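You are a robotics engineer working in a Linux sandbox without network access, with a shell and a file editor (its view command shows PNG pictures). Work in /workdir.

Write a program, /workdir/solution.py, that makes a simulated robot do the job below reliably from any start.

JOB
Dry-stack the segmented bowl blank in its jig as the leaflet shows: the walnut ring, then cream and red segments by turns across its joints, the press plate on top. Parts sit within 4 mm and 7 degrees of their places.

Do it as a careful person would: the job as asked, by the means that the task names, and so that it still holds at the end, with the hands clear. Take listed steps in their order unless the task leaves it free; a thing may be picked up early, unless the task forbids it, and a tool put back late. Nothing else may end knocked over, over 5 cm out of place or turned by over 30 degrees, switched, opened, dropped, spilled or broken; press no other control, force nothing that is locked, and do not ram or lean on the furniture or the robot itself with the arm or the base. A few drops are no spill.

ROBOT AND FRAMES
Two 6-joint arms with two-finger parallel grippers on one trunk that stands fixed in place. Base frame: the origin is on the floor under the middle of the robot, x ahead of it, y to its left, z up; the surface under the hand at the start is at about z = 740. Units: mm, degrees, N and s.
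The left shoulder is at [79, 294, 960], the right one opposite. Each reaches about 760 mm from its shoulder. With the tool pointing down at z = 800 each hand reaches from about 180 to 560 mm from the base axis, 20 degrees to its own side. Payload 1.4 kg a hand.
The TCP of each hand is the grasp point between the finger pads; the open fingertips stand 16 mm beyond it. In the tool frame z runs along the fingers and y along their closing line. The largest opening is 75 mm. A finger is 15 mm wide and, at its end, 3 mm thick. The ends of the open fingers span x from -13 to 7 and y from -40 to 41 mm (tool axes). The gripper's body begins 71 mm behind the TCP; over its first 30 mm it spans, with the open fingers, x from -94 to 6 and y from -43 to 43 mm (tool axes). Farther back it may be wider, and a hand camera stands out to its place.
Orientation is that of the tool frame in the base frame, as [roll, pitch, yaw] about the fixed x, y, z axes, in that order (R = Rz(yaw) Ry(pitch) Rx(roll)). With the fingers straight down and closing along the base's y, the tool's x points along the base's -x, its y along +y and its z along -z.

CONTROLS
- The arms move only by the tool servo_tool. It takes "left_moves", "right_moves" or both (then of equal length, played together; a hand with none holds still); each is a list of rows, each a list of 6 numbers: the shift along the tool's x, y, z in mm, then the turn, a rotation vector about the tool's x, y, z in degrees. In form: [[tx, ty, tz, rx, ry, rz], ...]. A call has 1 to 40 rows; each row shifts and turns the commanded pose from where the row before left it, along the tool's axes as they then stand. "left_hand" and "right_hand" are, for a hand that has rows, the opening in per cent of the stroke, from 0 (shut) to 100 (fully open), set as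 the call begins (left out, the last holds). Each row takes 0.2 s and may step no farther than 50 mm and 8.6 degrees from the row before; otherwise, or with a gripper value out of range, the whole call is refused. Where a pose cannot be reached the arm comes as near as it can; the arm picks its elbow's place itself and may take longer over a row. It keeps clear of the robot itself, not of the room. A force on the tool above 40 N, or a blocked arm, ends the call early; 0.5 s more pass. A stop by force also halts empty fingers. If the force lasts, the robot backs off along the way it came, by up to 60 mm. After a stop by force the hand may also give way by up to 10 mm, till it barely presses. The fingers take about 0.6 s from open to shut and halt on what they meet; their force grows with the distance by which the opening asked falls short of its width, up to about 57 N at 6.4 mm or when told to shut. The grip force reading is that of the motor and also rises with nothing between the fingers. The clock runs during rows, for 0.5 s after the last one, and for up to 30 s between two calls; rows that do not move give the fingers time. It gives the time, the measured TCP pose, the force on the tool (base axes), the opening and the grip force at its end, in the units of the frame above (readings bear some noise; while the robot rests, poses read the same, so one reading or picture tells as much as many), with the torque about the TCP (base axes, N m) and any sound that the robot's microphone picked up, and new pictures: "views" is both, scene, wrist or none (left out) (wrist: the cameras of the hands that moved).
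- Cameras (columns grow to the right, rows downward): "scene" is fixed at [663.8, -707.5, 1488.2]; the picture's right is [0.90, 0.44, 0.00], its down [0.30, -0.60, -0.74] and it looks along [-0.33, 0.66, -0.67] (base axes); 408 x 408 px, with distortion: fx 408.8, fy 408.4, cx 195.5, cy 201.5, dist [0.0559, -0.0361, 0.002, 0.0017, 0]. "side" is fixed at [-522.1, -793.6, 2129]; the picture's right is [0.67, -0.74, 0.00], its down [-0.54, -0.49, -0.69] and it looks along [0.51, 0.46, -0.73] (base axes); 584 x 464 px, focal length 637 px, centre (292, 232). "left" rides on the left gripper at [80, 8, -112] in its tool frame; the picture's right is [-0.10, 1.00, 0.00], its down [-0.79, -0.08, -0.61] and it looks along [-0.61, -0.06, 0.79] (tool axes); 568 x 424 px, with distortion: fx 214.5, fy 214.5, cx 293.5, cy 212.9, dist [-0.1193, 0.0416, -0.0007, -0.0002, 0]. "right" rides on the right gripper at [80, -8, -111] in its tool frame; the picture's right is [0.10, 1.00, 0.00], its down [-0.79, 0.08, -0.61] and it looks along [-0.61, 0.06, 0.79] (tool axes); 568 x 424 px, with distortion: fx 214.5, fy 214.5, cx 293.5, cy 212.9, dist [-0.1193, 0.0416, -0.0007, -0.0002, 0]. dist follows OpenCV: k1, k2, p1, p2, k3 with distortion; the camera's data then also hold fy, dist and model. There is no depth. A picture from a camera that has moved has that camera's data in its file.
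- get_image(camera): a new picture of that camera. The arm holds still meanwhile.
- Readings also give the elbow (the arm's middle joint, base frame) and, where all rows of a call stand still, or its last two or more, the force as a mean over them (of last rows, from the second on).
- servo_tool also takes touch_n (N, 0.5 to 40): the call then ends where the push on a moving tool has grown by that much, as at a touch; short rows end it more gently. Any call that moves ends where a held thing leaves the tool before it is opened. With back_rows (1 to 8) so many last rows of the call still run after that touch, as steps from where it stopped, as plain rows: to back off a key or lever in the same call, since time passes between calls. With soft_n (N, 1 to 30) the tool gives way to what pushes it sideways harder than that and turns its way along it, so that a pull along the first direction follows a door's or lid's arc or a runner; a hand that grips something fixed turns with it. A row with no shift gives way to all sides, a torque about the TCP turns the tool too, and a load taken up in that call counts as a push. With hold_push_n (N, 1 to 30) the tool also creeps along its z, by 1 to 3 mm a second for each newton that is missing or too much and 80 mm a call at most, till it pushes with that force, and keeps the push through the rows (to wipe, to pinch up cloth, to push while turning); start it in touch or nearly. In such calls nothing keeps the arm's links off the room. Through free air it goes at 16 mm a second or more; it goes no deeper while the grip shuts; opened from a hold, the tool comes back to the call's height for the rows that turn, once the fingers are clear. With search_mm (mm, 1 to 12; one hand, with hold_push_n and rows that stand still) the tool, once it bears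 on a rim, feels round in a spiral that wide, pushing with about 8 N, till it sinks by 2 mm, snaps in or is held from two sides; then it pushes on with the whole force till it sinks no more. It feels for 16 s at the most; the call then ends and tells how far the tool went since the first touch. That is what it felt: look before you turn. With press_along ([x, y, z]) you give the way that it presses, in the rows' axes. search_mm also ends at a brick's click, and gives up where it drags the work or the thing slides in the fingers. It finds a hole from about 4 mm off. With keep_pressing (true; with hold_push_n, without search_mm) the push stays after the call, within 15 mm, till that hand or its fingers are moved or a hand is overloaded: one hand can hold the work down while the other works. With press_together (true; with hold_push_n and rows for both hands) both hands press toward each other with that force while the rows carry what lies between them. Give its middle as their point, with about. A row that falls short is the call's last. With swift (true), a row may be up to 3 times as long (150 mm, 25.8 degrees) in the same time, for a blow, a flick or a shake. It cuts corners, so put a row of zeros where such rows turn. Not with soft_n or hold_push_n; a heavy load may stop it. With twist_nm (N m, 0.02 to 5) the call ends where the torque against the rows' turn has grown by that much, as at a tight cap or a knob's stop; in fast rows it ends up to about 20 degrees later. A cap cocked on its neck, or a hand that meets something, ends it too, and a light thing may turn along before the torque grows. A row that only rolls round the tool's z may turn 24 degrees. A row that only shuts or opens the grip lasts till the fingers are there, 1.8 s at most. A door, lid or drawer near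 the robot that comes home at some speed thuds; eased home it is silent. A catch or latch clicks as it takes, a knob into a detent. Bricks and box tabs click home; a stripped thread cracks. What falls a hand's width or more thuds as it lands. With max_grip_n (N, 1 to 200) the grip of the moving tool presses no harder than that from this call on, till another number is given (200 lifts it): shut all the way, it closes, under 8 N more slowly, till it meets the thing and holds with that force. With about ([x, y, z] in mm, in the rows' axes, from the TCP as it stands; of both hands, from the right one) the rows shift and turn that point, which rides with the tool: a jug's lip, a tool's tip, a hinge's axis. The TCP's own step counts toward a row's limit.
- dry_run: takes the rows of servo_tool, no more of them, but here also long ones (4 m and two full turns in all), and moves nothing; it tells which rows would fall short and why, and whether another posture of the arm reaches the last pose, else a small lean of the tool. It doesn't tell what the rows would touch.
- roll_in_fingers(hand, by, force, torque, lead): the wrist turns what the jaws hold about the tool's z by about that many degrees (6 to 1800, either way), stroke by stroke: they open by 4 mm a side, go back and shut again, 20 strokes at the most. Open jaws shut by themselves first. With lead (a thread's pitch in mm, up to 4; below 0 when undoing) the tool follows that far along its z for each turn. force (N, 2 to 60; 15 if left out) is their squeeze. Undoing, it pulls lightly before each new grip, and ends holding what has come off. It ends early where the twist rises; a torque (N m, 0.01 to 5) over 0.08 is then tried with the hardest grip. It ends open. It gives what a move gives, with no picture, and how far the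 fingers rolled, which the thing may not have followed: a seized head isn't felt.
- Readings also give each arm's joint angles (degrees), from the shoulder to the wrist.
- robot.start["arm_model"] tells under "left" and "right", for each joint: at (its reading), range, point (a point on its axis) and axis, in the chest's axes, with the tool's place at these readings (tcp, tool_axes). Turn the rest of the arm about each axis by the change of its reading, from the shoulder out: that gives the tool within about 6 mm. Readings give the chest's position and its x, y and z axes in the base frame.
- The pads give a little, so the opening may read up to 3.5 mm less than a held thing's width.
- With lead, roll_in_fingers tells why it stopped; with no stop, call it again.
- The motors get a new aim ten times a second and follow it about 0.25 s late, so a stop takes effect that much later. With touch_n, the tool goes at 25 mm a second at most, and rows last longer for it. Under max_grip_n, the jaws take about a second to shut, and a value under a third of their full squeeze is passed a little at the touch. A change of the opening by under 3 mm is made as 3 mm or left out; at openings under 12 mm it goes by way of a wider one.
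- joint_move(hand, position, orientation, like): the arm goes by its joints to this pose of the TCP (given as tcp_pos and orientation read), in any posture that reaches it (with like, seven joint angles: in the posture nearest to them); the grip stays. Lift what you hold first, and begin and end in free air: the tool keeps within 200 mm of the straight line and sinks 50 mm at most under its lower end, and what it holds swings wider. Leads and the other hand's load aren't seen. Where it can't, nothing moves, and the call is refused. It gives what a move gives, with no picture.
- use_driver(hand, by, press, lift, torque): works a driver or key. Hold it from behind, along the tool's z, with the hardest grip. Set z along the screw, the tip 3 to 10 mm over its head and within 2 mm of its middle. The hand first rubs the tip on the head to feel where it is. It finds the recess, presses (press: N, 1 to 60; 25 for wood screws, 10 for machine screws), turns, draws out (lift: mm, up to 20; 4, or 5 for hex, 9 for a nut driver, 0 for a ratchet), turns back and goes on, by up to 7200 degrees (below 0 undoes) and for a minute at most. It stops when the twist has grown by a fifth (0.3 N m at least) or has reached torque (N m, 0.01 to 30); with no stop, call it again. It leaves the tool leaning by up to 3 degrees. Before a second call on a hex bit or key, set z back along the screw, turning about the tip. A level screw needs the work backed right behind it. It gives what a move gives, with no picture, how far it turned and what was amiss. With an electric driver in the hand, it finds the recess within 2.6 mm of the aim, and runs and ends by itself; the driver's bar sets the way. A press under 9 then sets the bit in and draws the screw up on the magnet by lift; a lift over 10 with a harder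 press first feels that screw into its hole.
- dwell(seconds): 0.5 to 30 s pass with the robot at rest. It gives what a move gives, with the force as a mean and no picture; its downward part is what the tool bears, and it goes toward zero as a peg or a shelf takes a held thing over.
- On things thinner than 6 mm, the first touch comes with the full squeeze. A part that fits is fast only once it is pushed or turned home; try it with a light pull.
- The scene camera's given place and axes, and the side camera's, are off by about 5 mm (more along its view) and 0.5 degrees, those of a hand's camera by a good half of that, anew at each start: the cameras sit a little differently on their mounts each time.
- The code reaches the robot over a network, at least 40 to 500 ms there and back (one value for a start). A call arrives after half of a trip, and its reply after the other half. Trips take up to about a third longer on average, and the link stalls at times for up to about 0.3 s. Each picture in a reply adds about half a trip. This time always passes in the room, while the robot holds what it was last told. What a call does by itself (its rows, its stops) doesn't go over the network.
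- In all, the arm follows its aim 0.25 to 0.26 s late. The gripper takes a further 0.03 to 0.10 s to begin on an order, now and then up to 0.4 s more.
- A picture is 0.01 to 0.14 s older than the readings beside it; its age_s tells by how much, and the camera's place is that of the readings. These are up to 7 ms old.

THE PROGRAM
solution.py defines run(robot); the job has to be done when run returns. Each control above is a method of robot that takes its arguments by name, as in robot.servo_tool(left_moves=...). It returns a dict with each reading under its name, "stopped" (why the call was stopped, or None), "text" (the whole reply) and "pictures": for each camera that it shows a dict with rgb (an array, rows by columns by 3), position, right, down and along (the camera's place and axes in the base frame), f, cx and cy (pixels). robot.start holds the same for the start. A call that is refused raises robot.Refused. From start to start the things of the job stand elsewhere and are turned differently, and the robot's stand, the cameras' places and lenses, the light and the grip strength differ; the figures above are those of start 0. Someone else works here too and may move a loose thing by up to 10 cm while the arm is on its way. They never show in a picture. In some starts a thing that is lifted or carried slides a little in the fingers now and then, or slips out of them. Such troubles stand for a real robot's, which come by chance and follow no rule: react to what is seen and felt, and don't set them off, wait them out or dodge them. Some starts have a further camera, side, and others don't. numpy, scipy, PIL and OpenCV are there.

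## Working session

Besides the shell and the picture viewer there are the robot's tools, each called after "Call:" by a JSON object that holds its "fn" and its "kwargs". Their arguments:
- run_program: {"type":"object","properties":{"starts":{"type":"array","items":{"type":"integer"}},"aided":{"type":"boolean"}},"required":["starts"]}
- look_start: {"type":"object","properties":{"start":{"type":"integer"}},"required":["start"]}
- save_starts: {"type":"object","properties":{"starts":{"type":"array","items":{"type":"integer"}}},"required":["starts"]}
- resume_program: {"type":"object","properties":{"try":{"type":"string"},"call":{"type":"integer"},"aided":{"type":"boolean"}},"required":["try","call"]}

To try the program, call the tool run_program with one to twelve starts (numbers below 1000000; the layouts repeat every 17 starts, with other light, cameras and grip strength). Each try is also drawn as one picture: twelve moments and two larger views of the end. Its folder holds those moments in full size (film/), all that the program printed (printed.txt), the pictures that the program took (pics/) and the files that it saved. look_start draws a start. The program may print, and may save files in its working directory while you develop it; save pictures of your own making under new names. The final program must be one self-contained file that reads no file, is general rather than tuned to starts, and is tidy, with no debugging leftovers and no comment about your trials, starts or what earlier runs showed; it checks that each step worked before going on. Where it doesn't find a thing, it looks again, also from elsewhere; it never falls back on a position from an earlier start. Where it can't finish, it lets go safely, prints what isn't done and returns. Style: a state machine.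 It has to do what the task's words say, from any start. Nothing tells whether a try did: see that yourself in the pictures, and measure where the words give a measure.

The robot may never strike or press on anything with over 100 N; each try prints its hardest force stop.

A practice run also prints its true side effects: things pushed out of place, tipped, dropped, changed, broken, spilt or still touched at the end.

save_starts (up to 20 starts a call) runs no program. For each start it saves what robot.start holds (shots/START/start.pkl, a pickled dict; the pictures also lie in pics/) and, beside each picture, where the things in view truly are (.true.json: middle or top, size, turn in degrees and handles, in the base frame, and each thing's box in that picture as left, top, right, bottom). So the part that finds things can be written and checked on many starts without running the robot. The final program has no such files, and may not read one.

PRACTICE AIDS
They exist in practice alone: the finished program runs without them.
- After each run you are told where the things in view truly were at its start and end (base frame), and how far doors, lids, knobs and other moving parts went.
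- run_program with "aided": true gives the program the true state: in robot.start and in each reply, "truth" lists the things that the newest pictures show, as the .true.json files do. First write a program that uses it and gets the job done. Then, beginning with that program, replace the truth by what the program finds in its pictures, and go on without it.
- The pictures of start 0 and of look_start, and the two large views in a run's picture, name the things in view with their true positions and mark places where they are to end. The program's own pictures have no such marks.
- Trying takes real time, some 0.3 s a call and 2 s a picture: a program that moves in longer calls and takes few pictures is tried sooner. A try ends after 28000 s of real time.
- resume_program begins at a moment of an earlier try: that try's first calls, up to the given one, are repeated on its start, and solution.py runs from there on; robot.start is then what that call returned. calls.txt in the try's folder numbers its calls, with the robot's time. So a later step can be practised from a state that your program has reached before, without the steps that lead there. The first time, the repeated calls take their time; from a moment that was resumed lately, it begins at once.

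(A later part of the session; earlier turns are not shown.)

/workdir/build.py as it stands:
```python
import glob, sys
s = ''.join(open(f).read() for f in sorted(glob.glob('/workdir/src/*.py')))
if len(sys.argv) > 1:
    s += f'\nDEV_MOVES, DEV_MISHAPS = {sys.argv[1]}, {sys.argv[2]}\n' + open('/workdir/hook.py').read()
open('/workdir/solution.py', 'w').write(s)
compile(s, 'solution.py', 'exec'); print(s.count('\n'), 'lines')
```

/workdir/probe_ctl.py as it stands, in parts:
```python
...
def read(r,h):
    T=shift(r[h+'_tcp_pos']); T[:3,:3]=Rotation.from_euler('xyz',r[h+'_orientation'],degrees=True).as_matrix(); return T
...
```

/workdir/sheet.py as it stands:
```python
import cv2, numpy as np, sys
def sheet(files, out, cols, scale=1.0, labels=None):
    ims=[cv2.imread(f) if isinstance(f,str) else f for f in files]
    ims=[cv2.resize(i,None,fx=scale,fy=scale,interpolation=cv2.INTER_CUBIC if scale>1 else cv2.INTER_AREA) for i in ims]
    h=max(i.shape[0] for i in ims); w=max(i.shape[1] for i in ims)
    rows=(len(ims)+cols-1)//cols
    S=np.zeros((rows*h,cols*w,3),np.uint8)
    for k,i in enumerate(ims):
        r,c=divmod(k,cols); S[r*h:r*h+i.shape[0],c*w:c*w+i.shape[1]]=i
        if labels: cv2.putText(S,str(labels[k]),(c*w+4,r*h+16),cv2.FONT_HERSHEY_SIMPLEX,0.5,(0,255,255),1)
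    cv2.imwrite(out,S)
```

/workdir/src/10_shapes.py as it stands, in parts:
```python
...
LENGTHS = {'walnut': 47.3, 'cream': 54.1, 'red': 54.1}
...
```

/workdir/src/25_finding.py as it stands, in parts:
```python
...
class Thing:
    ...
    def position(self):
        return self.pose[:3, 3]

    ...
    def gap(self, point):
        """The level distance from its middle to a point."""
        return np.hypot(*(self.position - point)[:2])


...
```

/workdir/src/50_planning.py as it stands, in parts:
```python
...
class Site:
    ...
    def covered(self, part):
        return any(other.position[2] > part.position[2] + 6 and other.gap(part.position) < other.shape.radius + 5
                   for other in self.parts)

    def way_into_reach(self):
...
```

```bash
cd /workdir && cat src/60_job.py; cat hook.py; cat pr.sh
```

```text
# ----------------------------------------------------------------- the job

def backed_off(tool, distance):
    """The tool drawn back as nearly upward as the part between its fingers allows."""
    return shift(distance * unit(Z - tool[2, 1] * tool[:3, 1])) @ tool


class Job:
    """The state machine. Each state is a method that returns the next one."""

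    JIG_VIEWS = [(170, -100, 0), (145, -70, -20), (150, 0, -35), (200, 0, 0), (145, 70, -20), (170, 100, 0)]
    STACK_VIEWS = [(140, -80, -15), (140, 0, -30), (140, 80, -15)]
    TABLE_VIEWS = [(-20, 400, 0), (-30, 240, 6), (35, 250, 6), (20, 400, 0)]
    MOST_MISHAPS, MOST_MOVES = 20, 70

    def __init__(self, robot):
        self.arms = [Arm(robot, name) for name in ('left', 'right')]
        self.site = Site(self.arms)
        self.move = None
        self.hold = self.first_hold = None  # the held part's pose in the tool's frame: as last seen, as gripped
        self.step = next(iter(STEPS))
        self.calibrated = self.surveyed = self.jig_drawn = False
        self.mishaps = self.moves = self.whim = 0

    def run(self):
        state = self.calibrate
        while state:
            try:
                state = state()
            except Mishap as mishap:
                print(f'{state.__name__}: {mishap}')
                self.mishaps += 1
                self.whim += 1
                self.surveyed = False
                state = self.recover if self.mishaps < self.MOST_MISHAPS else self.finish

    # ---- states

    def calibrate(self):
        sightings = []
        for arm in self.arms:
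            self.use(arm)
            arm.spread_fingers(STROKE)
            for height, roll, lean in self.JIG_VIEWS:
                view, fit = self.look_at_jig(height, roll * arm.side, lean)
                if fit.count > 90 and fit.support > 0.85:
                    sightings.append(Sighting(arm.calibration, arm.q, view, fit))
        if len(sightings) < len(self.JIG_VIEWS):
            raise Mishap('too few clear views of the jig')
        table = calibrate([arm.calibration for arm in self.arms], sightings)
        for arm in self.arms:
            arm.table = table
        self.site.move_jig(sightings[-1].pose)
        self.calibrated = True
        return self.survey

    def survey(self):
        """Finds every part anew, from ever more sides till all are found."""
        site, views = self.site, []
        site.parts = [part for part in site.parts if site.on_jig(part)]
        for roll in (0, 75, -75):
            for arm in sorted(self.arms, key=lambda arm: arm is not self.arm):
                self.use(arm)
                arm.spread_fingers(STROKE)
                views.append(self.look_at_jig(150, roll, -10)[0])
                arm.spread_fingers(0)
                for yaw, reach, lean in self.TABLE_VIEWS:
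                    point = arm_base(arm.side) + reach * direction(yaw * arm.side)
                    arm.travel(arm.vantage(point, 210, roll, lean))
                    views.append(arm.look())
            site.ground = Ground(views, self.arm.table)
            loose = site.find_loose(views)
            if len(site.parts) + sum(part.merit > 0.72 for part in loose) == sum(map(len, STEPS.values())):
                break
        site.parts += loose
        self.surveyed = True
        return self.plan

    def plan(self):
        site = self.site
        if not self.surveyed:
            return self.survey
        if site.next_step() != self.step:
            return self.verify
        if self.step is None or self.moves == self.MOST_MOVES:
            return self.finish
        if not self.jig_drawn and self.step != 'plate' and site.way_into_reach() is not None:
            return self.draw_jig
        self.move = next((move for move in possible_moves(site, self.whim) if np.isfinite(move.cost)), None)
        if self.move is None:
            self.mishaps += self.MOST_MISHAPS // 4
            raise Mishap('no part that is needed next can be taken to its place')
        self.moves += 1
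        return self.approach

    def verify(self):
        """Looks the stack over from several sides."""
        site = self.site
        self.arm.spread_fingers(STROKE)
        sights = [self.look_at_jig(height, roll * self.arm.side, lean) for height, roll, lean in self.STACK_VIEWS]
        for view, fit in sights:
            view.correct(site.jig.pose @ inverse(fit.pose))
        for part in sorted(site.parts, key=lambda part: -part.position[2]):
            views = [view for view, _ in sights if site.shows(view, part)]
            if views and not site.find_again(views, part):
                print(f'verify: a {part.kind} part is not where it was')
                self.surveyed = False
        self.step = site.next_step()
        return self.plan

    def draw_jig(self):
        """Slides the jig by its pin, a little way only, where it stands too far or too near."""
        site, way = self.site, self.site.way_into_reach()
        start = Options.at(site, site.jig, site.jig.pose, Grips.of(site.jig), site.parts)
        self.move, self.jig_drawn = Move(site.jig, start, start), True
        if np.isfinite(self.move.cost):
            self.track_jig(self.hover())
            self.reach_for(site.jig.pose @ self.move.reach)
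            self.arm.spread_fingers(0, rows=6)
            if self.feels_part():
                self.arm.glide(shift(way) @ self.arm.pose, 2)
            self.open_and_leave()
            self.look_at_jig(150, 0, -10)
        return self.plan

    def approach(self):
        move, part = self.move, self.move.part
        view = self.hover()
        if self.site.on_jig(part):
            self.track_jig(view)
        if not self.site.find_again([view], part):
            raise Mishap(f'the {part.kind} part is not where it was')
        turned = np.linalg.norm(step_between(move.origin, part.pose)[3:])
        return self.grip if turned < 12 and self.can_hold(part.pose, move.reach) else self.plan

    def grip(self):
        move, arm = self.move, self.arm
        tool = move.part.pose @ move.reach
        self.reach_for(tool)
        arm.spread_fingers(0, rows=6)
        miss = (tool[:3, 3] - arm.pose[:3, 3]) @ tool[:3, :3]
        self.hold = self.first_hold = shift(miss * [1, 0, 1]) @ inverse(move.grip)
        self.feel_hold()
        arm.glide(backed_off(tool, 24), 7)
        return self.carry

    def carry(self):
        move, arm = self.move, self.arm
        arm.travel(self.tool_for(0 * Z), carry(self.hold, move.part.shape.corners))
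        self.take_aim()
        if not move.in_jig:
            return self.set_aside
        if not self.can_hold(move.goal(), inverse(self.hold), least_room=-1.5):
            raise Mishap('the part cannot be put in its place as it is held')
        return self.fit_plate if move.part.kind == 'plate' else self.fit_segment

    def fit_segment(self):
        """Goes down outside the ring, slides in between the neighbours over the fence, and sets down."""
        above = (8.0 if self.move.part.kind == 'walnut' else 4.5) * Z
        self.bring(WAY_INTO_RING, 1.5, 2.5)
        self.bring(WAY_INTO_RING * Y + above, 1.2, 1.2)
        self.steer(WAY_INTO_RING * Y + above, 0.9)
        self.bring(3 * Y + above, 0.9, 1.2)
        self.arm.settle(self.tool_for(above), 0.7, 1.2)
        self.steer(above, 0.6)
        self.lower()
        return self.release

    def fit_plate(self):
        above = (PIN_HEIGHT - 2 * THICKNESS + 3) * Z
        self.bring(above, 0.7, 1.2)
        self.steer(above, 0.5)
        self.lower()
        return self.release

    def set_aside(self):
        self.bring(22 * Z, 3.0, 3.0)
        self.arm.glide(self.tool_for(-Z), 4)
        return self.release

    def release(self):
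        self.move.part.pose = self.arm.pose @ self.hold
        self.hold = None
        self.open_and_leave()
        return self.inspect

    def inspect(self):
        """Checks that the part lies where it was put and that the others in the jig still do."""
        site, arm, part = self.site, self.arm, self.move.part
        if not self.move.in_jig:
            arm.glide(arm.lifted(arm.pose))
            if not site.find_again([arm.look()], part):
                raise Mishap(f'the {part.kind} part is not where it was put')
            return self.plan
        view, _ = self.look_at_jig(135, np.clip(arm.side * arm.q[5], -100, 100), 0)
        readings = {shown: site.measure([view], shown, anyhow=False) for shown in site.parts if site.shows(view, shown)}
        if part not in readings or not all(found.merit > FAIR and site.in_a_place(found) for found in readings.values()):
            self.whim += 1
            return self.verify
        for shown, found in readings.items():
            shown.pose = found.pose
        self.whim = 0
        return self.plan

    def recover(self):
        """Takes a part that is still held to a free spot; otherwise frees the hand."""
        arm, move = self.arm, self.move
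        if self.hold is not None and self.feels_part():
            spots = Options.on_table(self.site, move.part, Grips([inverse(self.hold)], [0], move.width), move.origin)
            efforts = spots.efforts[:, self.arms.index(arm), 0]
            move.aim_at(spots, efforts.argmin() if np.isfinite(efforts).any() else -1)
            return self.carry
        if self.hold is not None:
            self.site.parts.remove(move.part)
            self.hold = None
        if 5 < arm.opening < STROKE - 2 * FINGER_ROOM and arm.squeeze > 5:
            arm.spread_fingers(arm.opening + 2 * FINGER_ROOM)
        arm.glide(arm.lifted(backed_off(arm.pose, 15)), 7)
        return self.verify if self.calibrated else self.calibrate

    def finish(self):
        for step in (self.let_go, *(arm.park for arm in self.arms)):
            try:
                step()
            except Mishap as mishap:
                print(f'finish: {mishap}')
        empty = self.site.progress()[1] if self.site.jig else STEPS
        for kind, places in empty.items():
            print(f'not done: {len(places)} x {kind} not in place')
        if not empty:
            print('The blank is stacked and the press plate is on.')

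    # ---- steps that states share

    def use(self, arm):
        for other in self.arms:
            if other is not arm:
                other.park()
        self.arm = arm

    def look_at_jig(self, height, roll, lean):
        """A view of the jig and its fit; where the jig isn't seen, it is sought all over the table."""
        arm, site = self.arm, self.site
        poses = [arm.vantage(site.jig.position, height, roll, lean)] if site.jig else []
        poses += [arm.vantage(np.array([330, y, 0]), 250, side_roll) for side_roll in (0, 70) for y in (100, -50, 250)]
        for pose in poses:
            arm.travel(pose)
            view = arm.look()
            fit = site.track_jig(view) if self.calibrated else find_jig(view, site.jig and site.jig.pose)
            if fit:
                site.move_jig(fit.pose)
                return view, fit
        raise Mishap('the jig is not to be seen')

    def track_jig(self, view):
        if not self.site.track_jig(view):
            raise Mishap('the jig is not where it was')

    def hover(self):
        """Takes the open hand to above the part that is to be moved, and looks."""
        move = self.move
        self.use(move.arm)
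        move.arm.spread_fingers(move.width + 2 * FINGER_ROOM)
        move.arm.travel(move.part.pose @ move.reach)
        move.arm.anchor()
        return move.arm.look()

    def reach_for(self, tool):
        """Brings the open fingers down round a part."""
        above = backed_off(tool, 26)
        self.arm.glide(above)
        self.arm.settle(above, 2.0, 3.0)
        self.arm.glide(tool, 7)
        miss = step_between(self.arm.pose, tool)
        if miss[2] > -5:
            miss = self.arm.settle(tool, 1.8, 1.2)
        if np.linalg.norm(miss[:3]) > 4:
            raise Mishap('the fingers are blocked on their way to the part')

    def open_and_leave(self):
        self.arm.spread_fingers(self.move.width + 2 * FINGER_ROOM)
        self.arm.glide(backed_off(self.arm.pose, 28), 6)

    def let_go(self):
        """Lowers what is still held till it rests on something, and lets go."""
        if self.hold is not None and self.feels_part():
            down = (-4 * self.arm.pose[2, :3]).tolist() + [0.0] * 3
            try:
                self.arm.send([down] * 30, touch_n=6)
            except Mishap:
                pass
            self.arm.anchor()
            self.open_and_leave()

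    def can_hold(self, pose, grip, least_room=0.0):
        grips = Grips([grip], [0], self.move.width)
        effort = self.site.effort(pose, grips, self.site.others(self.move.part), least_room=least_room, leeway=3)
        return np.isfinite(effort[self.arms.index(self.arm), 0])

    def feels_part(self):
        return self.move.width - 6 < self.arm.opening < self.move.width + 6

    def feel_hold(self):
        if not self.feels_part():
            raise Mishap(f'the fingers do not hold the {self.move.part.kind} part')

    def take_aim(self):
        """Looks how the part lies in the fingers and, if it goes there, where the jig is."""
        self.feel_hold()
        part, view = self.move.part, self.arm.look()
        part.pose = view.tool @ self.hold
        others = [other for other in self.site.parts if other is not part and other.gap(part.position) < 80]
        fit, has_slid = find_in_fingers(view, part.kind, self.first_hold, others)
        if fit.support > 0.65:
            self.hold, part.pose = inverse(view.tool) @ fit.pose, fit.pose
            self.first_hold = self.hold if has_slid else self.first_hold
        elif self.move.in_jig and fit.count >= FEWEST_PIECES:
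            raise Mishap('the part lies askew in the fingers')
        if self.move.in_jig:
            self.track_jig(view)

    def tool_for(self, offset):
        """The tool's pose that has the held part at this offset from its goal."""
        return self.move.goal(offset) @ inverse(self.hold)

    def bring(self, offset, level, height):
        tool = self.tool_for(offset)
        way = tool[:3, 3] - self.arm.pose[:3, 3]
        self.arm.glide(tool, 12 if np.linalg.norm(way) > 20 else 4)
        held_up = self.arm.pose[2, 3] > tool[2, 3] + 6 and way[2] < -6
        if held_up or np.linalg.norm(self.arm.settle(tool, level, height)[:3]) > 4:
            raise Mishap('the part is blocked on its way')

    def steer(self, offset, level):
        """Corrects the held part's place by pictures till it is within the tolerance."""
        for _ in range(3):
            self.take_aim()
            miss = step_between(self.arm.pose, self.tool_for(offset))
            if np.linalg.norm(miss) > 4:
                self.bring(offset, level, 1.2)
                continue
            if np.hypot(*miss[:2]) > 1.3 * level:
                self.arm.settle(self.tool_for(offset), level, 1.2)
            if np.hypot(*miss[:2]) < 2.2 * level:
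                return

    def lower(self):
        self.arm.glide(self.tool_for(-Z), 3)
        self.feel_hold()
        miss = step_between(self.arm.pose, self.tool_for(0 * Z))
        if miss[2] < -1.5 or np.hypot(*miss[:2]) > 1.2:
            miss = self.arm.settle(self.tool_for(0 * Z), 1.0, 1.3)
        if miss[2] < -3:
            raise Mishap('the part does not go down into its place')


def run(robot):
    Job(robot).run()


# ======================= development only
import pickle, time as _time
np.set_printoptions(precision=1, suppress=True, linewidth=200)
LOG = []
KIND = {'walnut segment': 'walnut', 'maple segment': 'cream', 'padauk segment': 'red', 'ring jig': 'jig'}
class Recorder:
    def __init__(s, robot):
        s.robot, s.start, s.Refused, s.n, s.truth, s.t, s.state = robot, robot.start, robot.Refused, 0, None, 0, ''
    def __getattr__(s, name):
        def call(**kw):
            s.n += 1
            r = getattr(s.robot, name)(**kw)
            s.t = r.get('time_s', s.t)
            if name == 'get_image':
                s.truth = r.get('truth'); s.rgb = r['pictures'][kw['camera']]['rgb']
            else:
                LOG.append(dict(type='call', n=s.n, name=name, state=s.state, kw=kw, r={k: v for k, v in r.items() if k not in ('pictures', 'truth')}))
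            return r
        return call
def _truth_of(rec, kind, pos):
    c = [t for t in rec.truth or [] if KIND.get(t['name']) == kind]
    return min(c, key=lambda t: np.linalg.norm(t['centre'] - pos)) if c else None
def _belief(job):
    return dict(jig=job.site.jig and job.site.jig.pose.copy(), parts=[(p.kind, p.pose.copy()) for p in job.site.parts], hold=job.hold,
                part=job.site.parts.index(job.move.part) if job.move and job.move.part in job.site.parts else None,
                goal=job.move and job.move.goal())
def _worst(job):
    S = job.site; out = []
    for p in S.parts:
        if S.on_jig(p):
            m = min((step_between(pl, inverse(S.jig.pose) @ p.pose) for pl in STEPS[p.kind]), key=lambda m: np.linalg.norm(m[:3]))
            out.append([np.hypot(*m[:2]), abs(m[2]), np.hypot(*m[3:5]), abs(m[5]) * (p.kind != 'plate')])
    return np.max(out, 0) if out else None
def run(robot):
    rec = Recorder(robot); job = Job(rec)
    look = Arm.look
    def logged_look(arm):
        v = look(arm)
        LOG.append(dict(type='view', n=rec.n, state=rec.state, arm=arm.name, q=arm.q, opening=arm.opening, truth=rec.truth, tool=v.tool, mount=arm.calibration.mount,
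                        table=arm.table, jpg=cv2.imencode('.png', rec.rgb)[1], before=_belief(job)))
        return v
    Arm.look = logged_look
    def wrap(name):
        f = getattr(job, name)
        def state():
            rec.state = name; m0 = job.move
            try: return f()
            finally:
                LOG.append(dict(type='state', name=name, n=rec.n, t=rec.t, after=_belief(job)))
                m = job.move; s = ''
                if name == 'plan' and m and m is not m0:
                    s = f"{m.part.kind} {m.part.position} tilt {m.part.tilt:.0f} {m.arm.name} cost {m.cost:.1f} lean {angle_between(m.grip[:3,2],-Z):.0f} -> {'jig' if m.in_jig else 'spot'} {m.end[:3,3]}"
                if name == 'survey': s = f"{[(k, sum(p.kind == k for p in job.site.parts)) for k in STEPS]} merit {min([p.merit for p in job.site.parts] or [0]):.2f}"
                if name == 'verify': s = f"{job.step} worst {_worst(job)}"
                if name == 'inspect' and m.in_jig: s = f"miss {step_between(np.eye(4), inverse(job.site.jig.pose @ m.end) @ m.part.pose)[[0,1,2,5]]}"
                if s or name not in ('approach', 'grip', 'carry', 'release', 'fit_segment', 'plan', 'inspect'): print(f'[{rec.n} {rec.t:.0f}s {_time.process_time():.0f}c] {name} {s}', flush=True)
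        state.__name__ = name
        setattr(job, name, state)
    for name in ('calibrate survey plan approach grip carry fit_segment fit_plate set_aside release inspect recover draw_jig verify finish').split():
        if hasattr(job, name): wrap(name)
    for name in ('take_aim', 'track_jig', 'look_at_jig'):
        def wrap2(name, f):
            def g(*a):
                try: return f(*a)
                finally: LOG.append(dict(type=name, n=rec.n, after=_belief(job)))
            setattr(job, name, g)
        wrap2(name, getattr(job, name))
    job.MOST_MOVES = DEV_MOVES or job.MOST_MOVES; job.MOST_MISHAPS = DEV_MISHAPS or job.MOST_MISHAPS
    try: job.run()
    except Exception:
        import traceback; print(traceback.format_exc())
    finally:
        pickle.dump(dict(log=LOG, cal={a.name: (a.calibration.values, a.calibration.given_mount) for a in job.arms},
                         start={k: v for k, v in robot.start.items()}), open('log.pkl', 'wb'))
        print(' ' * 3000)
#!/bin/bash
# compact print of a run's log: pr.sh RUN [from-line [count]]
grep -v '^ *$' runs/$1/printed.txt | grep -v '] recover\|] set_aside' | sed 's/  */ /g; s/ [0-9]*s [0-9]*c//; s/\[ /[/g' | cut -c1-110 | tail -n +${2:-1} | head -${3:-200}
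```

```bash
cd /workdir && python - <<'E'
import re
p='src/50_planning.py'
s=open(p).read()
old='''        return any(other.position[2] > part.position[2] + 6 and other.gap(part.position) < other.shape.radius + 5
                   for other in self.parts)
'''
new='''        return any(other.position[2] > part.position[2] + 6 and other.gap(part.position) < other.shape.radius + 5
                   for other in self.parts if other.kind in LENGTHS)
'''
assert old in s
open(p,'w').write(s.replace(old,new))
E
python build.py 45 8; cat chk4.py; cat dev.py
```

```text
1984 lines
from dev import *
# true state of the load after each inspect
for name in sys.argv[1:]:
    R=Run(name); out=[]
    for e in R.views:
        if e['state']!='inspect' or not e['truth']: continue
        J=[t for t in e['truth'] if t['name']=='ring jig']
        if not J: continue
        Jt=tpose(J[0]); w=[]
        for t in e['truth']:
            k=KIND[t['name']]
            if k!='jig' and np.hypot(*(t['centre'][:2]-Jt[:2,3]))<90:
                places=STEPS['walnut'] if k=='walnut' else STEPS['cream']+STEPS['red']
                m=min((step_between(pl,inverse(Jt)@tpose(t)) for pl in places),key=lambda m:np.linalg.norm(m[:3]))
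                w.append([np.hypot(*m[:2]),abs(m[2]),t['tilt'],abs(m[5])])
        if w: w=np.max(w,0); out.append(f"{e['n']}:{w[0]:.1f}/{w[1]:.0f}/{w[2]:.0f}/{w[3]:.0f}")
    print(name,*out)
import glob, pickle, sys, time
exec(''.join(open(f).read() for f in sorted(glob.glob('/workdir/src/*.py'))))
from sheet import sheet
np.set_printoptions(precision=2,suppress=True,linewidth=200)
def rpose(r,h):
    T=shift(r[h+'_tcp_pos']); T[:3,:3]=Rotation.from_euler('xyz',r[h+'_orientation'],degrees=True).as_matrix(); return T
def cpose(p):
    T=shift(p['position']); T[:3,:3]=Rotation.from_matrix(np.array([p['right'],p['down'],p['along']]).T).as_matrix(); return T
def overlay(view,items,scale=2,crop=None,gamma=1):
    im=(np.exp(view.image)-12).clip(0,255)[...,::-1]; im=(255*(im/255)**gamma).astype(np.uint8)
    o=np.zeros(2)
    if crop is not None:
        c,r=crop; o=np.clip(np.array(c).round().astype(int)-r,0,[im.shape[1]-2*r,im.shape[0]-2*r]); im=im[o[1]:o[1]+2*r,o[0]:o[0]+2*r]
    im=cv2.resize(im,None,fx=scale,fy=scale,interpolation=cv2.INTER_CUBIC)
    for it in items:
        shape,pose=it[:2]; col=it[2] if len(it)>2 else (0,255,0)
        O=Outline(view,shape,pose,it[3] if len(it)>3 else ())
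        for u,t in zip(O.pixels,O.along):
            a,b=[tuple((((u+s*t-o+.5)*scale-.5)*16).astype(int)) for s in(-1.2,1.2)]
            cv2.line(im,a,b,col,1,cv2.LINE_AA,4)
    return im
def load_run(run,use=None,verbose=False):
    """calibrated views of a probe log"""
    L=[l for l in pickle.load(open(f'runs/{run}/log.pkl','rb')) if l[4]['pictures']]; lens={}; cal={}; S=[]; D=[]; n={'left':0,'right':0}
    for l in L:
        h=l[0]; r=l[4]; p=r['pictures'][h]; T=rpose(r,h); side=1 if h=='left' else -1
        if h not in lens:
            lens[h]=Lens(p); ms=[inverse(rpose(m[4],h))@cpose(m[4]['pictures'][h]) for m in L if m[0]==h]
            cal[h]=Calibration(side,moved(ms[0],np.mean([step_between(ms[0],m) for m in ms],0)))
        q=backward(side,T); D.append((h,q,r)); n[h]+=1
        v=View(p['rgb'],lens[h],cal[h].tool(q),cal[h].mount,r[h+'_gripper_width'],740)
        J=[t for t in r['truth'] if t['name']=='ring jig']
        if not J or (use and n[h]>use): continue
        f=locate(v,SHAPES['jig'],shift([*J[0]['centre'][:2],765.5])@turn(J[0]['yaw']*Z),spread(15,15,8,3,3,5))
        if f.count>90 and f.support>.85: S.append(Sighting(cal[h],q,v,f)); S[-1].truth=J[0]
    t0=time.time(); table=calibrate([cal['left'],cal['right']],S)
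    if verbose:
        print(run,len(S),'table',round(table,1),'t',round(time.time()-t0,1))
        for h in cal:
            E=np.array([step_between(shift([*s.truth['centre'][:2],table+JIG_HEIGHT])@turn(s.truth['yaw']*Z),s.pose) for s in S if s.calibration is cal[h]])
            print('  ',h[0],cal[h].values,'\n       err mean',E.mean(0),'sd',E.std(0))
    return D,cal,lens,table
def views_of(D,cal,lens,table):
    for h,q,r in D: yield h,r,View(r['pictures'][h]['rgb'],lens[h],cal[h].tool(q),cal[h].mount,r[h+'_gripper_width'],table)
KIND={'walnut segment':'walnut','maple segment':'cream','padauk segment':'red','ring jig':'jig'}
def load_cal(run,name='cal.pkl'):
    L=[l for l in pickle.load(open(f'runs/{run}/log.pkl','rb')) if l[4]['pictures']]
    C,table=pickle.load(open(f'runs/{run}/{name}','rb')); cal={};lens={};D=[]
    for l in L:
        h=l[0]; r=l[4]; side=1 if h=='left' else -1
        if h not in lens: lens[h]=Lens(r['pictures'][h]); cal[h]=Calibration(side,C[h][1]); cal[h].adopt(C[h][0])
        D.append((h,backward(side,rpose(r,h)),r))
    return D,cal,lens,table
class Run:
    def __init__(s,name):
        d=pickle.load(open(f'runs/{name}/log.pkl','rb')); s.log=d['log']; s.start=d['start']; s.cal={}
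        s.lens={h:Lens(d['start']['pictures'][h]) for h in('left','right')}
        for h,(v,m) in d['cal'].items(): s.cal[h]=Calibration(1 if h=='left' else -1,m); s.cal[h].adopt(v)
        s.views=[e for e in s.log if e['type']=='view']
    def view(s,e):
        if isinstance(e,int): e=min(s.views,key=lambda v:abs(v['n']-e))
        return View(cv2.imdecode(e['jpg'],1),s.lens[e['arm']],e['tool'],e['mount'],e['opening'],e['table'])
    def entry(s,n): return min(s.views,key=lambda v:abs(v['n']-n))
    def after(s,e,kind):
        return next((x['after'] for x in s.log if x['type']==kind and x['n']==e['n']),None)
def tpose(t):
    if t['name']=='ring jig': return shift([*t['centre'][:2],765.5])@turn(t['yaw']*Z)
    return shift(t['centre'])@turn((t['yaw']+180)*Z)
def tnear(e,kind,pos):
    c=[t for t in e['truth'] or [] if KIND.get(t['name'])==kind]
    return min(c,key=lambda t:np.linalg.norm(t['centre']-pos)) if c else None
def site_of(b,arms=None):
    S=Site(arms); S.jig=Thing('jig',b['jig']); S.parts=[Thing(k,p) for k,p in b['parts']]; return S
```

Call:
{"fn": "run_program", "kwargs": {"starts": [13,15,9,4], "aided": true}}

```text
start 13: the program ran to its end; ended at 1627 s after 728 calls; force stops 0; side effects: none; picture: runs/016_start13/film.png
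truly, at the start (base frame, mm): ring jig middle [504.0, 32.0, 779.0], turned -78.0 degrees; walnut segment middle [347.0, 233.0, 758.0], turned -48.0 degrees; walnut segment middle [377.0, 375.0, 758.0], turned -96.0 degrees; walnut segment middle [374.0, 440.0, 758.0], turned -95.0 degrees; walnut segment middle [415.0, 229.0, 758.0], turned 36.0 degrees; walnut segment middle [422.0, 343.0, 758.0], turned -94.0 degrees; walnut segment middle [435.0, 423.0, 758.0], turned 83.0 degrees; walnut segment middle [475.0, 245.0, 758.0], turned -93.0 degrees; walnut segment middle [547.0, 212.0, 758.0], turned -69.0 degrees; maple segment middle [369.0, -232.0, 758.0], turned -63.0 degrees; padauk segment middle [354.0, -309.0, 758.0], turned 158.0 degrees; maple segment middle [459.0, -206.0, 758.0], turned -84.0 degrees; padauk segment middle [469.0, -279.0, 758.0], turned -131.0 degrees; maple segment middle [523.0, -206.0, 758.0], turned -96.0 degrees; padauk segment middle [465.0, -413.0, 749.0], turned -68.0 degrees; maple segment middle [587.0, -206.0, 758.0], turned -95.0 degrees
truly, at the end (base frame, mm): ring jig middle [504.0, 32.0, 779.0], turned -78.0 degrees; walnut segment middle [477.0, -6.0, 775.0], turned -34.0 degrees; walnut segment middle [548.0, 43.0, 775.0], turned 102.0 degrees; walnut segment middle [493.0, 77.0, 775.0], turned -168.0 degrees; walnut segment middle [550.0, 4.0, 778.0], turned 57.0 degrees; walnut segment middle [528.0, 71.0, 775.0], turned 147.0 degrees; walnut segment middle [465.0, 57.0, 775.0], turned -123.0 degrees; walnut segment middle [509.0, -8.0, 784.0], turned -10.0 degrees; walnut segment middle [458.0, 23.0, 775.0], turned -78.0 degrees; maple segment middle [369.0, -232.0, 758.0], turned -63.0 degrees; padauk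 segment middle [354.0, -309.0, 758.0], turned 158.0 degrees; maple segment middle [459.0, -206.0, 758.0], turned -84.0 degrees; padauk segment middle [469.0, -279.0, 758.0], turned -131.0 degrees; maple segment middle [523.0, -206.0, 758.0], turned -96.0 degrees; padauk segment middle [465.0, -413.0, 749.0], turned -68.0 degrees; maple segment middle [587.0, -206.0, 758.0], turned -95.0 degrees

start 15: the program ran to its end; ended at 1837 s after 960 calls; force stops 0; side effects: none; picture: runs/016_start15/film.png
truly, at the start (base frame, mm): ring jig middle [332.0, 98.0, 779.0], turned 81.0 degrees; walnut segment middle [189.0, 325.0, 758.0], turned 29.0 degrees; walnut segment middle [224.0, 436.0, 758.0], turned -99.0 degrees; walnut segment middle [230.0, 526.0, 758.0], turned -92.0 degrees; walnut segment middle [291.0, 376.0, 758.0], turned 111.0 degrees; walnut segment middle [305.0, 445.0, 758.0], turned 77.0 degrees; walnut segment middle [285.0, 549.0, 758.0], turned -135.0 degrees; walnut segment middle [349.0, 373.0, 758.0], turned -95.0 degrees; walnut segment middle [405.0, 375.0, 758.0], turned -30.0 degrees; maple segment middle [198.0, -107.0, 758.0], turned 125.0 degrees; padauk segment middle [183.0, -205.0, 758.0], turned 52.0 degrees; maple segment middle [277.0, -87.0, 758.0], turned -84.0 degrees; padauk segment middle [277.0, -169.0, 758.0], turned 120.0 degrees; maple segment middle [341.0, -88.0, 758.0], turned -96.0 degrees; padauk segment middle [338.0, -224.0, 758.0], turned -115.0 degrees; maple segment middle [429.0, -134.0, 758.0], turned -137.0 degrees
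truly, at the end (base frame, mm): ring jig middle [332.0, 98.0, 779.0], turned 81.0 degrees; walnut segment middle [306.0, 135.0, 775.0], turned -143.0 degrees; walnut segment middle [287.0, 104.0, 775.0], turned -99.0 degrees; walnut segment middle [340.0, 144.0, 775.0], turned 170.0 degrees; walnut segment middle [295.0, 70.0, 775.0], turned -54.0 degrees; walnut segment middle [325.0, 53.0, 775.0], turned -9.0 degrees; walnut segment middle [378.0, 91.0, 775.0], turned 81.0 degrees; walnut segment middle [370.0, 125.0, 775.0], turned 126.0 degrees; walnut segment middle [359.0, 62.0, 775.0], turned 35.0 degrees; maple segment middle [385.0, 113.0, 793.0], turned 105.0 degrees; padauk segment middle [358.0, 145.0, 793.0], turned 149.0 degrees; maple segment middle [344.0, 46.0, 793.0], turned 14.0 degrees; padauk segment middle [304.0, 52.0, 793.0], turned -31.0 degrees; maple segment middle [318.0, 150.0, 793.0], turned -166.0 degrees; padauk segment middle [285.0, 124.0, 793.0], turned -121.0 degrees; maple segment middle [280.0, 84.0, 793.0], turned -76.0 degrees

start 9: the program ran to its end; ended at 2923 s after 1406 calls; force stops 0; side effects: none; picture: runs/016_start9/film.png
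truly, at the start (base frame, mm): ring jig middle [316.0, 142.0, 779.0], turned 67.0 degrees; walnut segment middle [193.0, 368.0, 758.0], turned -151.0 degrees; walnut segment middle [230.0, 448.0, 758.0], turned -95.0 degrees; walnut segment middle [214.0, 509.0, 758.0], turned -171.0 degrees; walnut segment middle [290.0, 358.0, 758.0], turned -94.0 degrees; walnut segment middle [290.0, 448.0, 758.0], turned -87.0 degrees; walnut segment middle [294.0, 559.0, 758.0], turned 79.0 degrees; walnut segment middle [335.0, 399.0, 758.0], turned 108.0 degrees; walnut segment middle [396.0, 401.0, 758.0], turned -33.0 degrees; maple segment middle [198.0, -111.0, 758.0], turned -99.0 degrees; padauk segment middle [184.0, -198.0, 756.0], turned 34.0 degrees; maple segment middle [301.0, -53.0, 758.0], turned -82.0 degrees; padauk segment middle [318.0, -194.0, 758.0], turned -97.0 degrees; maple segment middle [365.0, -51.0, 758.0], turned -94.0 degrees; padauk segment middle [369.0, -155.0, 758.0], turned -87.0 degrees; maple segment middle [431.0, -31.0, 758.0], turned -127.0 degrees
truly, at the end (base frame, mm): ring jig middle [316.0, 142.0, 779.0], turned 67.0 degrees; walnut segment middle [334.0, 185.0, 775.0], turned 158.0 degrees; walnut segment middle [358.0, 159.0, 775.0], turned 113.0 degrees; walnut segment middle [275.0, 161.0, 775.0], turned -112.0 degrees; walnut segment middle [358.0, 123.0, 775.0], turned 66.0 degrees; walnut segment middle [299.0, 185.0, 775.0], turned -157.0 degrees; walnut segment middle [273.0, 126.0, 775.0], turned -67.0 degrees; walnut segment middle [332.0, 99.0, 775.0], turned 22.0 degrees; walnut segment middle [297.0, 99.0, 775.0], turned -23.0 degrees; maple segment middle [262.0, 142.0, 793.0], turned -92.0 degrees; padauk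 segment middle [184.0, -198.0, 756.0], turned 34.0 degrees; maple segment middle [370.0, 141.0, 793.0], turned -90.0 degrees; padauk segment middle [278.0, 180.0, 793.0], turned -135.0 degrees; maple segment middle [316.0, 89.0, 793.0], turned -180.0 degrees; padauk segment middle [355.0, 104.0, 793.0], turned 45.0 degrees; maple segment middle [315.0, 196.0, 793.0], turned 180.0 degrees

start 4: the program ran to its end; ended at 1589 s after 881 calls; force stops 0; side effects: none; picture: runs/016_start4/film.png
truly, at the start (base frame, mm): ring jig middle [398.0, 107.0, 779.0], turned 135.0 degrees; walnut segment middle [274.0, 305.0, 758.0], turned -90.0 degrees; walnut segment middle [276.0, 395.0, 758.0], turned -96.0 degrees; walnut segment middle [273.0, 499.0, 758.0], turned -174.0 degrees; walnut segment middle [334.0, 304.0, 758.0], turned -95.0 degrees; walnut segment middle [336.0, 394.0, 758.0], turned -88.0 degrees; walnut segment middle [353.0, 473.0, 758.0], turned -37.0 degrees; walnut segment middle [414.0, 291.0, 758.0], turned -68.0 degrees; walnut segment middle [489.0, 280.0, 758.0], turned -142.0 degrees; maple segment middle [224.0, -112.0, 756.0], turned -109.0 degrees; padauk segment middle [259.0, -292.0, 755.0], turned 120.0 degrees; maple segment middle [340.0, -68.0, 758.0], turned -9.0 degrees; padauk segment middle [340.0, -151.0, 758.0], turned 78.0 degrees; maple segment middle [409.0, -104.0, 758.0], turned -90.0 degrees; padauk segment middle [412.0, -173.0, 758.0], turned 171.0 degrees; maple segment middle [472.0, -98.0, 758.0], turned -89.0 degrees
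truly, at the end (base frame, mm): ring jig middle [398.0, 107.0, 779.0], turned 135.0 degrees; walnut segment middle [445.0, 106.0, 775.0], turned 90.0 degrees; walnut segment middle [431.0, 74.0, 775.0], turned 44.0 degrees; walnut segment middle [431.0, 140.0, 775.0], turned 135.0 degrees; walnut segment middle [398.0, 62.0, 775.0], turned -1.0 degrees; walnut segment middle [398.0, 153.0, 775.0], turned -180.0 degrees; walnut segment middle [352.0, 106.0, 775.0], turned -90.0 degrees; walnut segment middle [365.0, 74.0, 775.0], turned -45.0 degrees; maple segment middle [447.0, 129.0, 793.0], turned 112.0 degrees; padauk segment middle [348.0, 127.0, 793.0], turned -113.0 degrees; maple segment middle [420.0, 58.0, 793.0], turned 21.0 degrees; padauk segment middle [419.0, 158.0, 793.0], turned 158.0 degrees; maple segment middle [349.0, 86.0, 793.0], turned -68.0 degrees; padauk segment middle [447.0, 89.0, 793.0], turned 67.0 degrees; maple segment middle [377.0, 156.0, 793.0], turned -158.0 degrees; padauk segment middle [377.0, 57.0, 793.0], turned -23.0 degrees
```

```bash
cd /workdir; ./pr.sh 016_start13; echo; ./pr.sh 016_start9
```

```text
[28] calibrate 
[53] survey [('walnut', 8), ('cream', 4), ('red', 4), ('plate', 1)] merit 0.84
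[53] plan walnut [437.5 425.7 758.3] tilt 2 left cost 1.1 lean 0 -> jig [-32.5 32.5 9. ]
[84] inspect miss [-0.3 0.2 -0.2 0.2]
[84] plan walnut [548. 210.7 758.3] tilt 1 left cost 1.4 lean 10 -> jig [-45.9 0. 9. ]
[124] inspect miss [0.1 -0.3 0. -1. ]
[124] plan walnut [373.7 441.6 758.3] tilt 1 left cost 1.4 lean 10 -> jig [0. 45.9 9. ]
[152] inspect miss [-0.2 0.5 -0.1 1.4]
[152] plan walnut [345.7 233.5 758.3] tilt 1 left cost 2.2 lean 10 -> jig [-32.5 -32.5 9. ]
fit_segment: the part is blocked on its way
[202] survey [('walnut', 8), ('cream', 4), ('red', 4), ('plate', 1)] merit 0.86
[202] plan walnut [385.2 -2. 749.3] tilt 1 right cost 1.9 lean 0 -> jig [-32.5 -32.5 9. ]
[239] inspect miss [-0.3 -0.7 0.8 0.3]
[246] verify walnut worst [1.8 0.1 0.1 0.8]
[246] plan walnut [424.7 344.1 758.3] tilt 1 left cost 2.4 lean 20 -> jig [32.5 32.5 9. ]
[274] inspect miss [0.6 -0.1 -0.2 -0.1]
[281] verify walnut worst [2.1 0.2 0.2 0.6]
[281] plan walnut [376.8 376.3 758.3] tilt 1 left cost 4.0 lean 20 -> jig [45.9 0. 9. ]
[332] inspect miss [-1.7 0.1 -0.2 0.6]
[332] plan walnut [475.2 244.5 758.3] tilt 1 left cost 3.7 lean 20 -> jig [0. -45.9 9. ]
fit_segment: the part is blocked on its way
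[400] survey [('walnut', 8), ('cream', 4), ('red', 4), ('plate', 1)] merit 0.79
[400] plan walnut [343.7 36.2 749.3] tilt 1 left cost 4.3 lean 20 -> jig [0. -45.9 9. ]
fit_segment: the part is blocked on its way
[455] survey [('walnut', 8), ('cream', 4), ('red', 4), ('plate', 1)] merit 0.79
[455] plan walnut [383.6 0.3 749.3] tilt 1 left cost 3.9 lean 30 -> jig [0. -45.9 9. ]
[489] inspect miss [0.9 0.4 -0.2 -0.4]
[489] plan walnut [414.9 230.3 758.3] tilt 1 right cost 6.5 lean 40 -> jig [32.5 -32.5 9. ]
fit_segment: the jig is not where it was
[540] survey [('walnut', 8), ('cream', 4), ('red', 4), ('plate', 1)] merit 0.86
[540] plan walnut [341.4 34.8 749.3] tilt 2 right cost 4.4 lean 30 -> jig [32.5 -32.5 9. ]
fit_segment: the jig is not where it was
[590] survey [('walnut', 8), ('cream', 4), ('red', 4), ('plate', 1)] merit 0.84
[590] plan walnut [382.3 -7.3 749.3] tilt 1 right cost 3.9 lean 30 -> jig [32.5 -32.5 9. ]
fit_segment: the jig is not where it was
[647] survey [('walnut', 8), ('cream', 4), ('red', 4), ('plate', 1)] merit 0.85
[647] plan walnut [342.5 39.9 749.3] tilt 1 right cost 4.2 lean 30 -> jig [32.5 -32.5 9. ]
fit_segment: the jig is not where it was
[704] survey [('walnut', 8), ('cream', 4), ('red', 4), ('plate', 1)] merit 0.85
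[704] plan walnut [378.7 -8.5 749.3] tilt 1 right cost 4.9 lean 30 -> jig [32.5 -32.5 9. ]
fit_segment: the jig is not where it was
not done: 1 x walnut not in place
not done: 4 x cream not in place
not done: 4 x red not in place
not done: 1 x plate not in place
[728] finish 

[29] calibrate 
[54] survey [('walnut', 8), ('cream', 4), ('red', 4), ('plate', 1)] merit 0.79
[54] plan walnut [291.5 446.6 758.2] tilt 1 left cost 1.1 lean 0 -> jig [-32.5 32.5 9. ]
[84] inspect miss [-1.2 0.5 0.2 -0. ]
[84] plan walnut [213.9 507.5 758.2] tilt 0 left cost 1.1 lean 0 -> jig [-45.9 0. 9. ]
[110] inspect miss [-1.2 0.3 -0. -0.1]
[110] plan walnut [293.4 557. 758.2] tilt 1 left cost 1.1 lean 0 -> jig [-32.5 -32.5 9. ]
[142] inspect miss [0.8 0.9 -0.1 -0.2]
[142] plan walnut [395.5 401.6 758.2] tilt 1 left cost 1.1 lean 0 -> jig [-0. -45.9 9. ]
[171] inspect miss [0.3 -0.1 -0.1 -0.2]
[171] plan walnut [335.3 399.2 758.2] tilt 2 left cost 1.1 lean 0 -> jig [32.5 -32.5 9. ]
[201] inspect miss [1.1 0.8 -0.1 -0.4]
[201] plan walnut [284.3 356.2 758.2] tilt 1 left cost 1.1 lean 0 -> jig [45.9 0. 9. ]
[236] inspect miss [-0.4 0.4 -0.1 -0.3]
[236] plan walnut [226.6 447.4 758.2] tilt 1 left cost 1.2 lean 0 -> jig [32.5 32.5 9. ]
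[264] inspect miss [-0.7 0.5 -0. -0. ]
[264] plan walnut [188.6 364.6 758.2] tilt 0 left cost 10.3 lean 20 -> jig [-0. 45.9 9. ]
fit_segment: the part is blocked on its way
[311] survey [('walnut', 8), ('cream', 4), ('red', 4), ('plate', 1)] merit 0.79
[311] plan walnut [413.5 45.2 749.2] tilt 1 left cost 1.7 lean 10 -> jig [-0. 45.9 9. ]
[343] inspect miss [-1. 0.3 0. -0.3]
[350] verify cream worst [1.8 0.1 0.1 1.1]
[350] plan cream [434.7 -33.6 758.2] tilt 2 left cost 0.2 lean 0 -> jig [-20.5 49.4 27. ]
[377] inspect miss [-1.4 -1. -0.1 -0.6]
[377] plan cream [369.7 -52.7 758.2] tilt 2 left cost 0.3 lean 0 -> jig [20.5 -49.4 27. ]
[407] inspect miss [0.4 0.6 -0.2 -0.6]
[407] plan cream [305.3 -56.4 758.2] tilt 1 left cost 0.6 lean 10 -> jig [49.4 20.5 27. ]
[435] inspect miss [0.5 -0.7 0.3 -0.1]
[443] verify cream worst [2.4 0.2 0.3 1.5]
[443] plan cream [200.3 -111.4 758.2] tilt 0 right cost 4.5 lean 10 -> jig [-49.4 -20.5 27. ]
carry: the part lies askew in the fingers
[488] survey [('walnut', 8), ('cream', 4), ('red', 4), ('plate', 1)] merit 0.79
[488] plan cream [297.4 -42. 758.2] tilt 1 right cost 0.8 lean 10 -> jig [-49.4 -20.5 27. ]
[517] inspect miss [-0.8 1.2 -0. 0. ]
verify: a cream part is not where it was
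verify: a walnut part is not where it was
verify: a walnut part is not where it was
[524] verify walnut worst [2.4 0.3 0.4 1.5]
[599] survey [('walnut', 7), ('cream', 4), ('red', 4), ('plate', 1)] merit 0.62
[599] plan cream [262.2 140.3 795.2] tilt 1 left cost 0.0 lean 0 -> spot [289. -44. 758.2]
[616] plan walnut [278.6 169.6 774.7] tilt 0 left cost 4.0 lean 0 -> jig [-32.5 -32.5 9. ]
carry: the part lies askew in the fingers
[686] survey [('walnut', 8), ('cream', 4), ('red', 4), ('plate', 1)] merit 0.82
[686] plan walnut [271.9 123. 777.7] tilt 1 right cost 1.7 lean 10 -> jig [-32.5 -32.5 9. ]
[730] inspect miss [0.1 -1.5 2.7 -0.3]
[737] verify walnut worst [2.8 0.2 0.4 1.5]
[737] plan walnut [366.6 -32.9 758.2] tilt 1 left cost 1.9 lean 10 -> jig [-45.9 0. 9. ]
[763] inspect miss [0.2 -0.6 -0. 0.1]
[770] verify cream worst [2.4 0.1 0.3 1.5]
[770] plan cream [284.8 -47.6 758.2] tilt 1 left cost 0.1 lean 0 -> jig [-49.4 -20.5 27. ]
[796] inspect miss [-1. -0.2 0. 0.1]
[803] verify red worst [2.4 0.2 0.3 1.5]
[803] plan red [316.9 -196.2 758.2] tilt 0 right cost 0.4 lean 10 -> jig [-20.5 -49.4 27. ]
[839] inspect miss [0.5 -0.7 0.8 0.1]
[846] verify cream worst [3.5 0.2 0.4 1.5]
[846] plan cream [320.8 86.2 793. ] tilt 0 left cost 0.4 lean 0 -> jig [20.5 -49.4 27. ]
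[876] inspect miss [0.4 1.1 0. -0.5]
[883] verify red worst [2.4 0.2 0.4 1.5]
[883] plan red [367.2 -155.9 758.2] tilt 1 right cost 1.1 lean 10 -> jig [49.4 -20.5 27. ]
fit_segment: the right arm did not get where it was sent
[946] survey [('walnut', 8), ('cream', 4), ('red', 4), ('plate', 1)] merit 0.82
[946] plan red [339.1 -41.4 758.2] tilt 1 left cost 0.5 lean 0 -> jig [49.4 -20.5 27. ]
[976] inspect miss [0.6 -0.8 1. 0. ]
verify: a cream part is not where it was
verify: a cream part is not where it was
[983] verify walnut worst [3.2 0.2 0.2 2.6]
[1008] survey [('walnut', 8), ('cream', 4), ('red', 4), ('plate', 1)] merit 0.82
[1008] plan red [275.8 104.2 793.3] tilt 0 right cost 0.7 lean 10 -> spot [286. -41. 758.2]
[1025] plan walnut [359.2 157.6 774.7] tilt 0 left cost 2.7 lean 10 -> jig [32.5 32.5 9. ]
[1055] inspect miss [-0.1 -0. -0. -0. ]
[1062] verify cream worst [2.4 0.4 0.2 2.7]
[1062] plan cream [317.6 27. 749.2] tilt 1 right cost 3.2 lean 0 -> jig [20.5 -49.4 27. ]
[1100] inspect miss [-0.6 -1.7 0.1 1.3]
[1100] plan cream [423.6 148.7 749.2] tilt 1 left cost 3.6 lean 10 -> jig [49.4 20.5 27. ]
[1129] inspect miss [-0.6 0.4 0.2 -0.3]
[1137] verify red worst [2.4 0.1 0.3 2.7]
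[1137] plan red [443.7 -185. 758.2] tilt 2 right cost 0.8 lean 10 -> jig [-20.5 -49.4 27. ]
[1178] inspect miss [-0.9 0.6 0.1 0.4]
[1178] plan red [284.9 -41.7 756.7] tilt 1 left cost 0.9 lean 10 -> jig [-49.4 20.5 27. ]
[1206] inspect miss [0.3 -1. -0.8 0.1]
[1213] verify red worst [3.1 0.1 0.3 2.7]
[1213] plan red [282.3 180.6 793.2] tilt 0 left cost 0.6 lean 10 -> jig [-49.4 20.5 27. ]
[1245] inspect miss [0.5 0.7 -0.2 0.4]
[1245] plan red [185.6 -202.7 751. ] tilt 22 right cost 12.0 lean 30 -> spot [247. -86. 758.2]
approach: the red part is not where it was
[1258] verify cream worst [4.9 0.3 0.8 2.4]
[1283] survey [('walnut', 8), ('cream', 4), ('red', 4), ('plate', 1)] merit 0.82
[1283] plan cream [322.2 195.9 792.9] tilt 1 left cost 0.6 lean 0 -> jig [-20.5 49.4 27. ]
[1317] inspect miss [-0.8 0.7 -0.1 0.3]
[1324] verify red worst [2.4 0.1 0.3 2.2]
[1324] plan red [187. -203.4 751.8] tilt 22 right cost 11.0 lean 30 -> spot [247. -86. 758.2]
approach: the red part is not where it was
[1337] verify red worst [2.4 0.3 0.4 2.2]
[1362] survey [('walnut', 8), ('cream', 4), ('red', 4), ('plate', 1)] merit 0.82
[1362] plan red [185.5 -203.6 751.1] tilt 22 right cost 13.2 lean 30 -> spot [247. -86. 758.2]
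approach: the red part is not where it was
[1375] verify red worst [2.4 0.2 0.4 2.1]
[1400] survey [('walnut', 8), ('cream', 4), ('red', 4), ('plate', 1)] merit 0.82
[1400] plan red [184.9 -203.8 750.8] tilt 22 right cost 12.8 lean 30 -> spot [247. -86. 758.2]
approach: the red part is not where it was
not done: 1 x red not in place
not done: 1 x plate not in place
[1406] finish 
```

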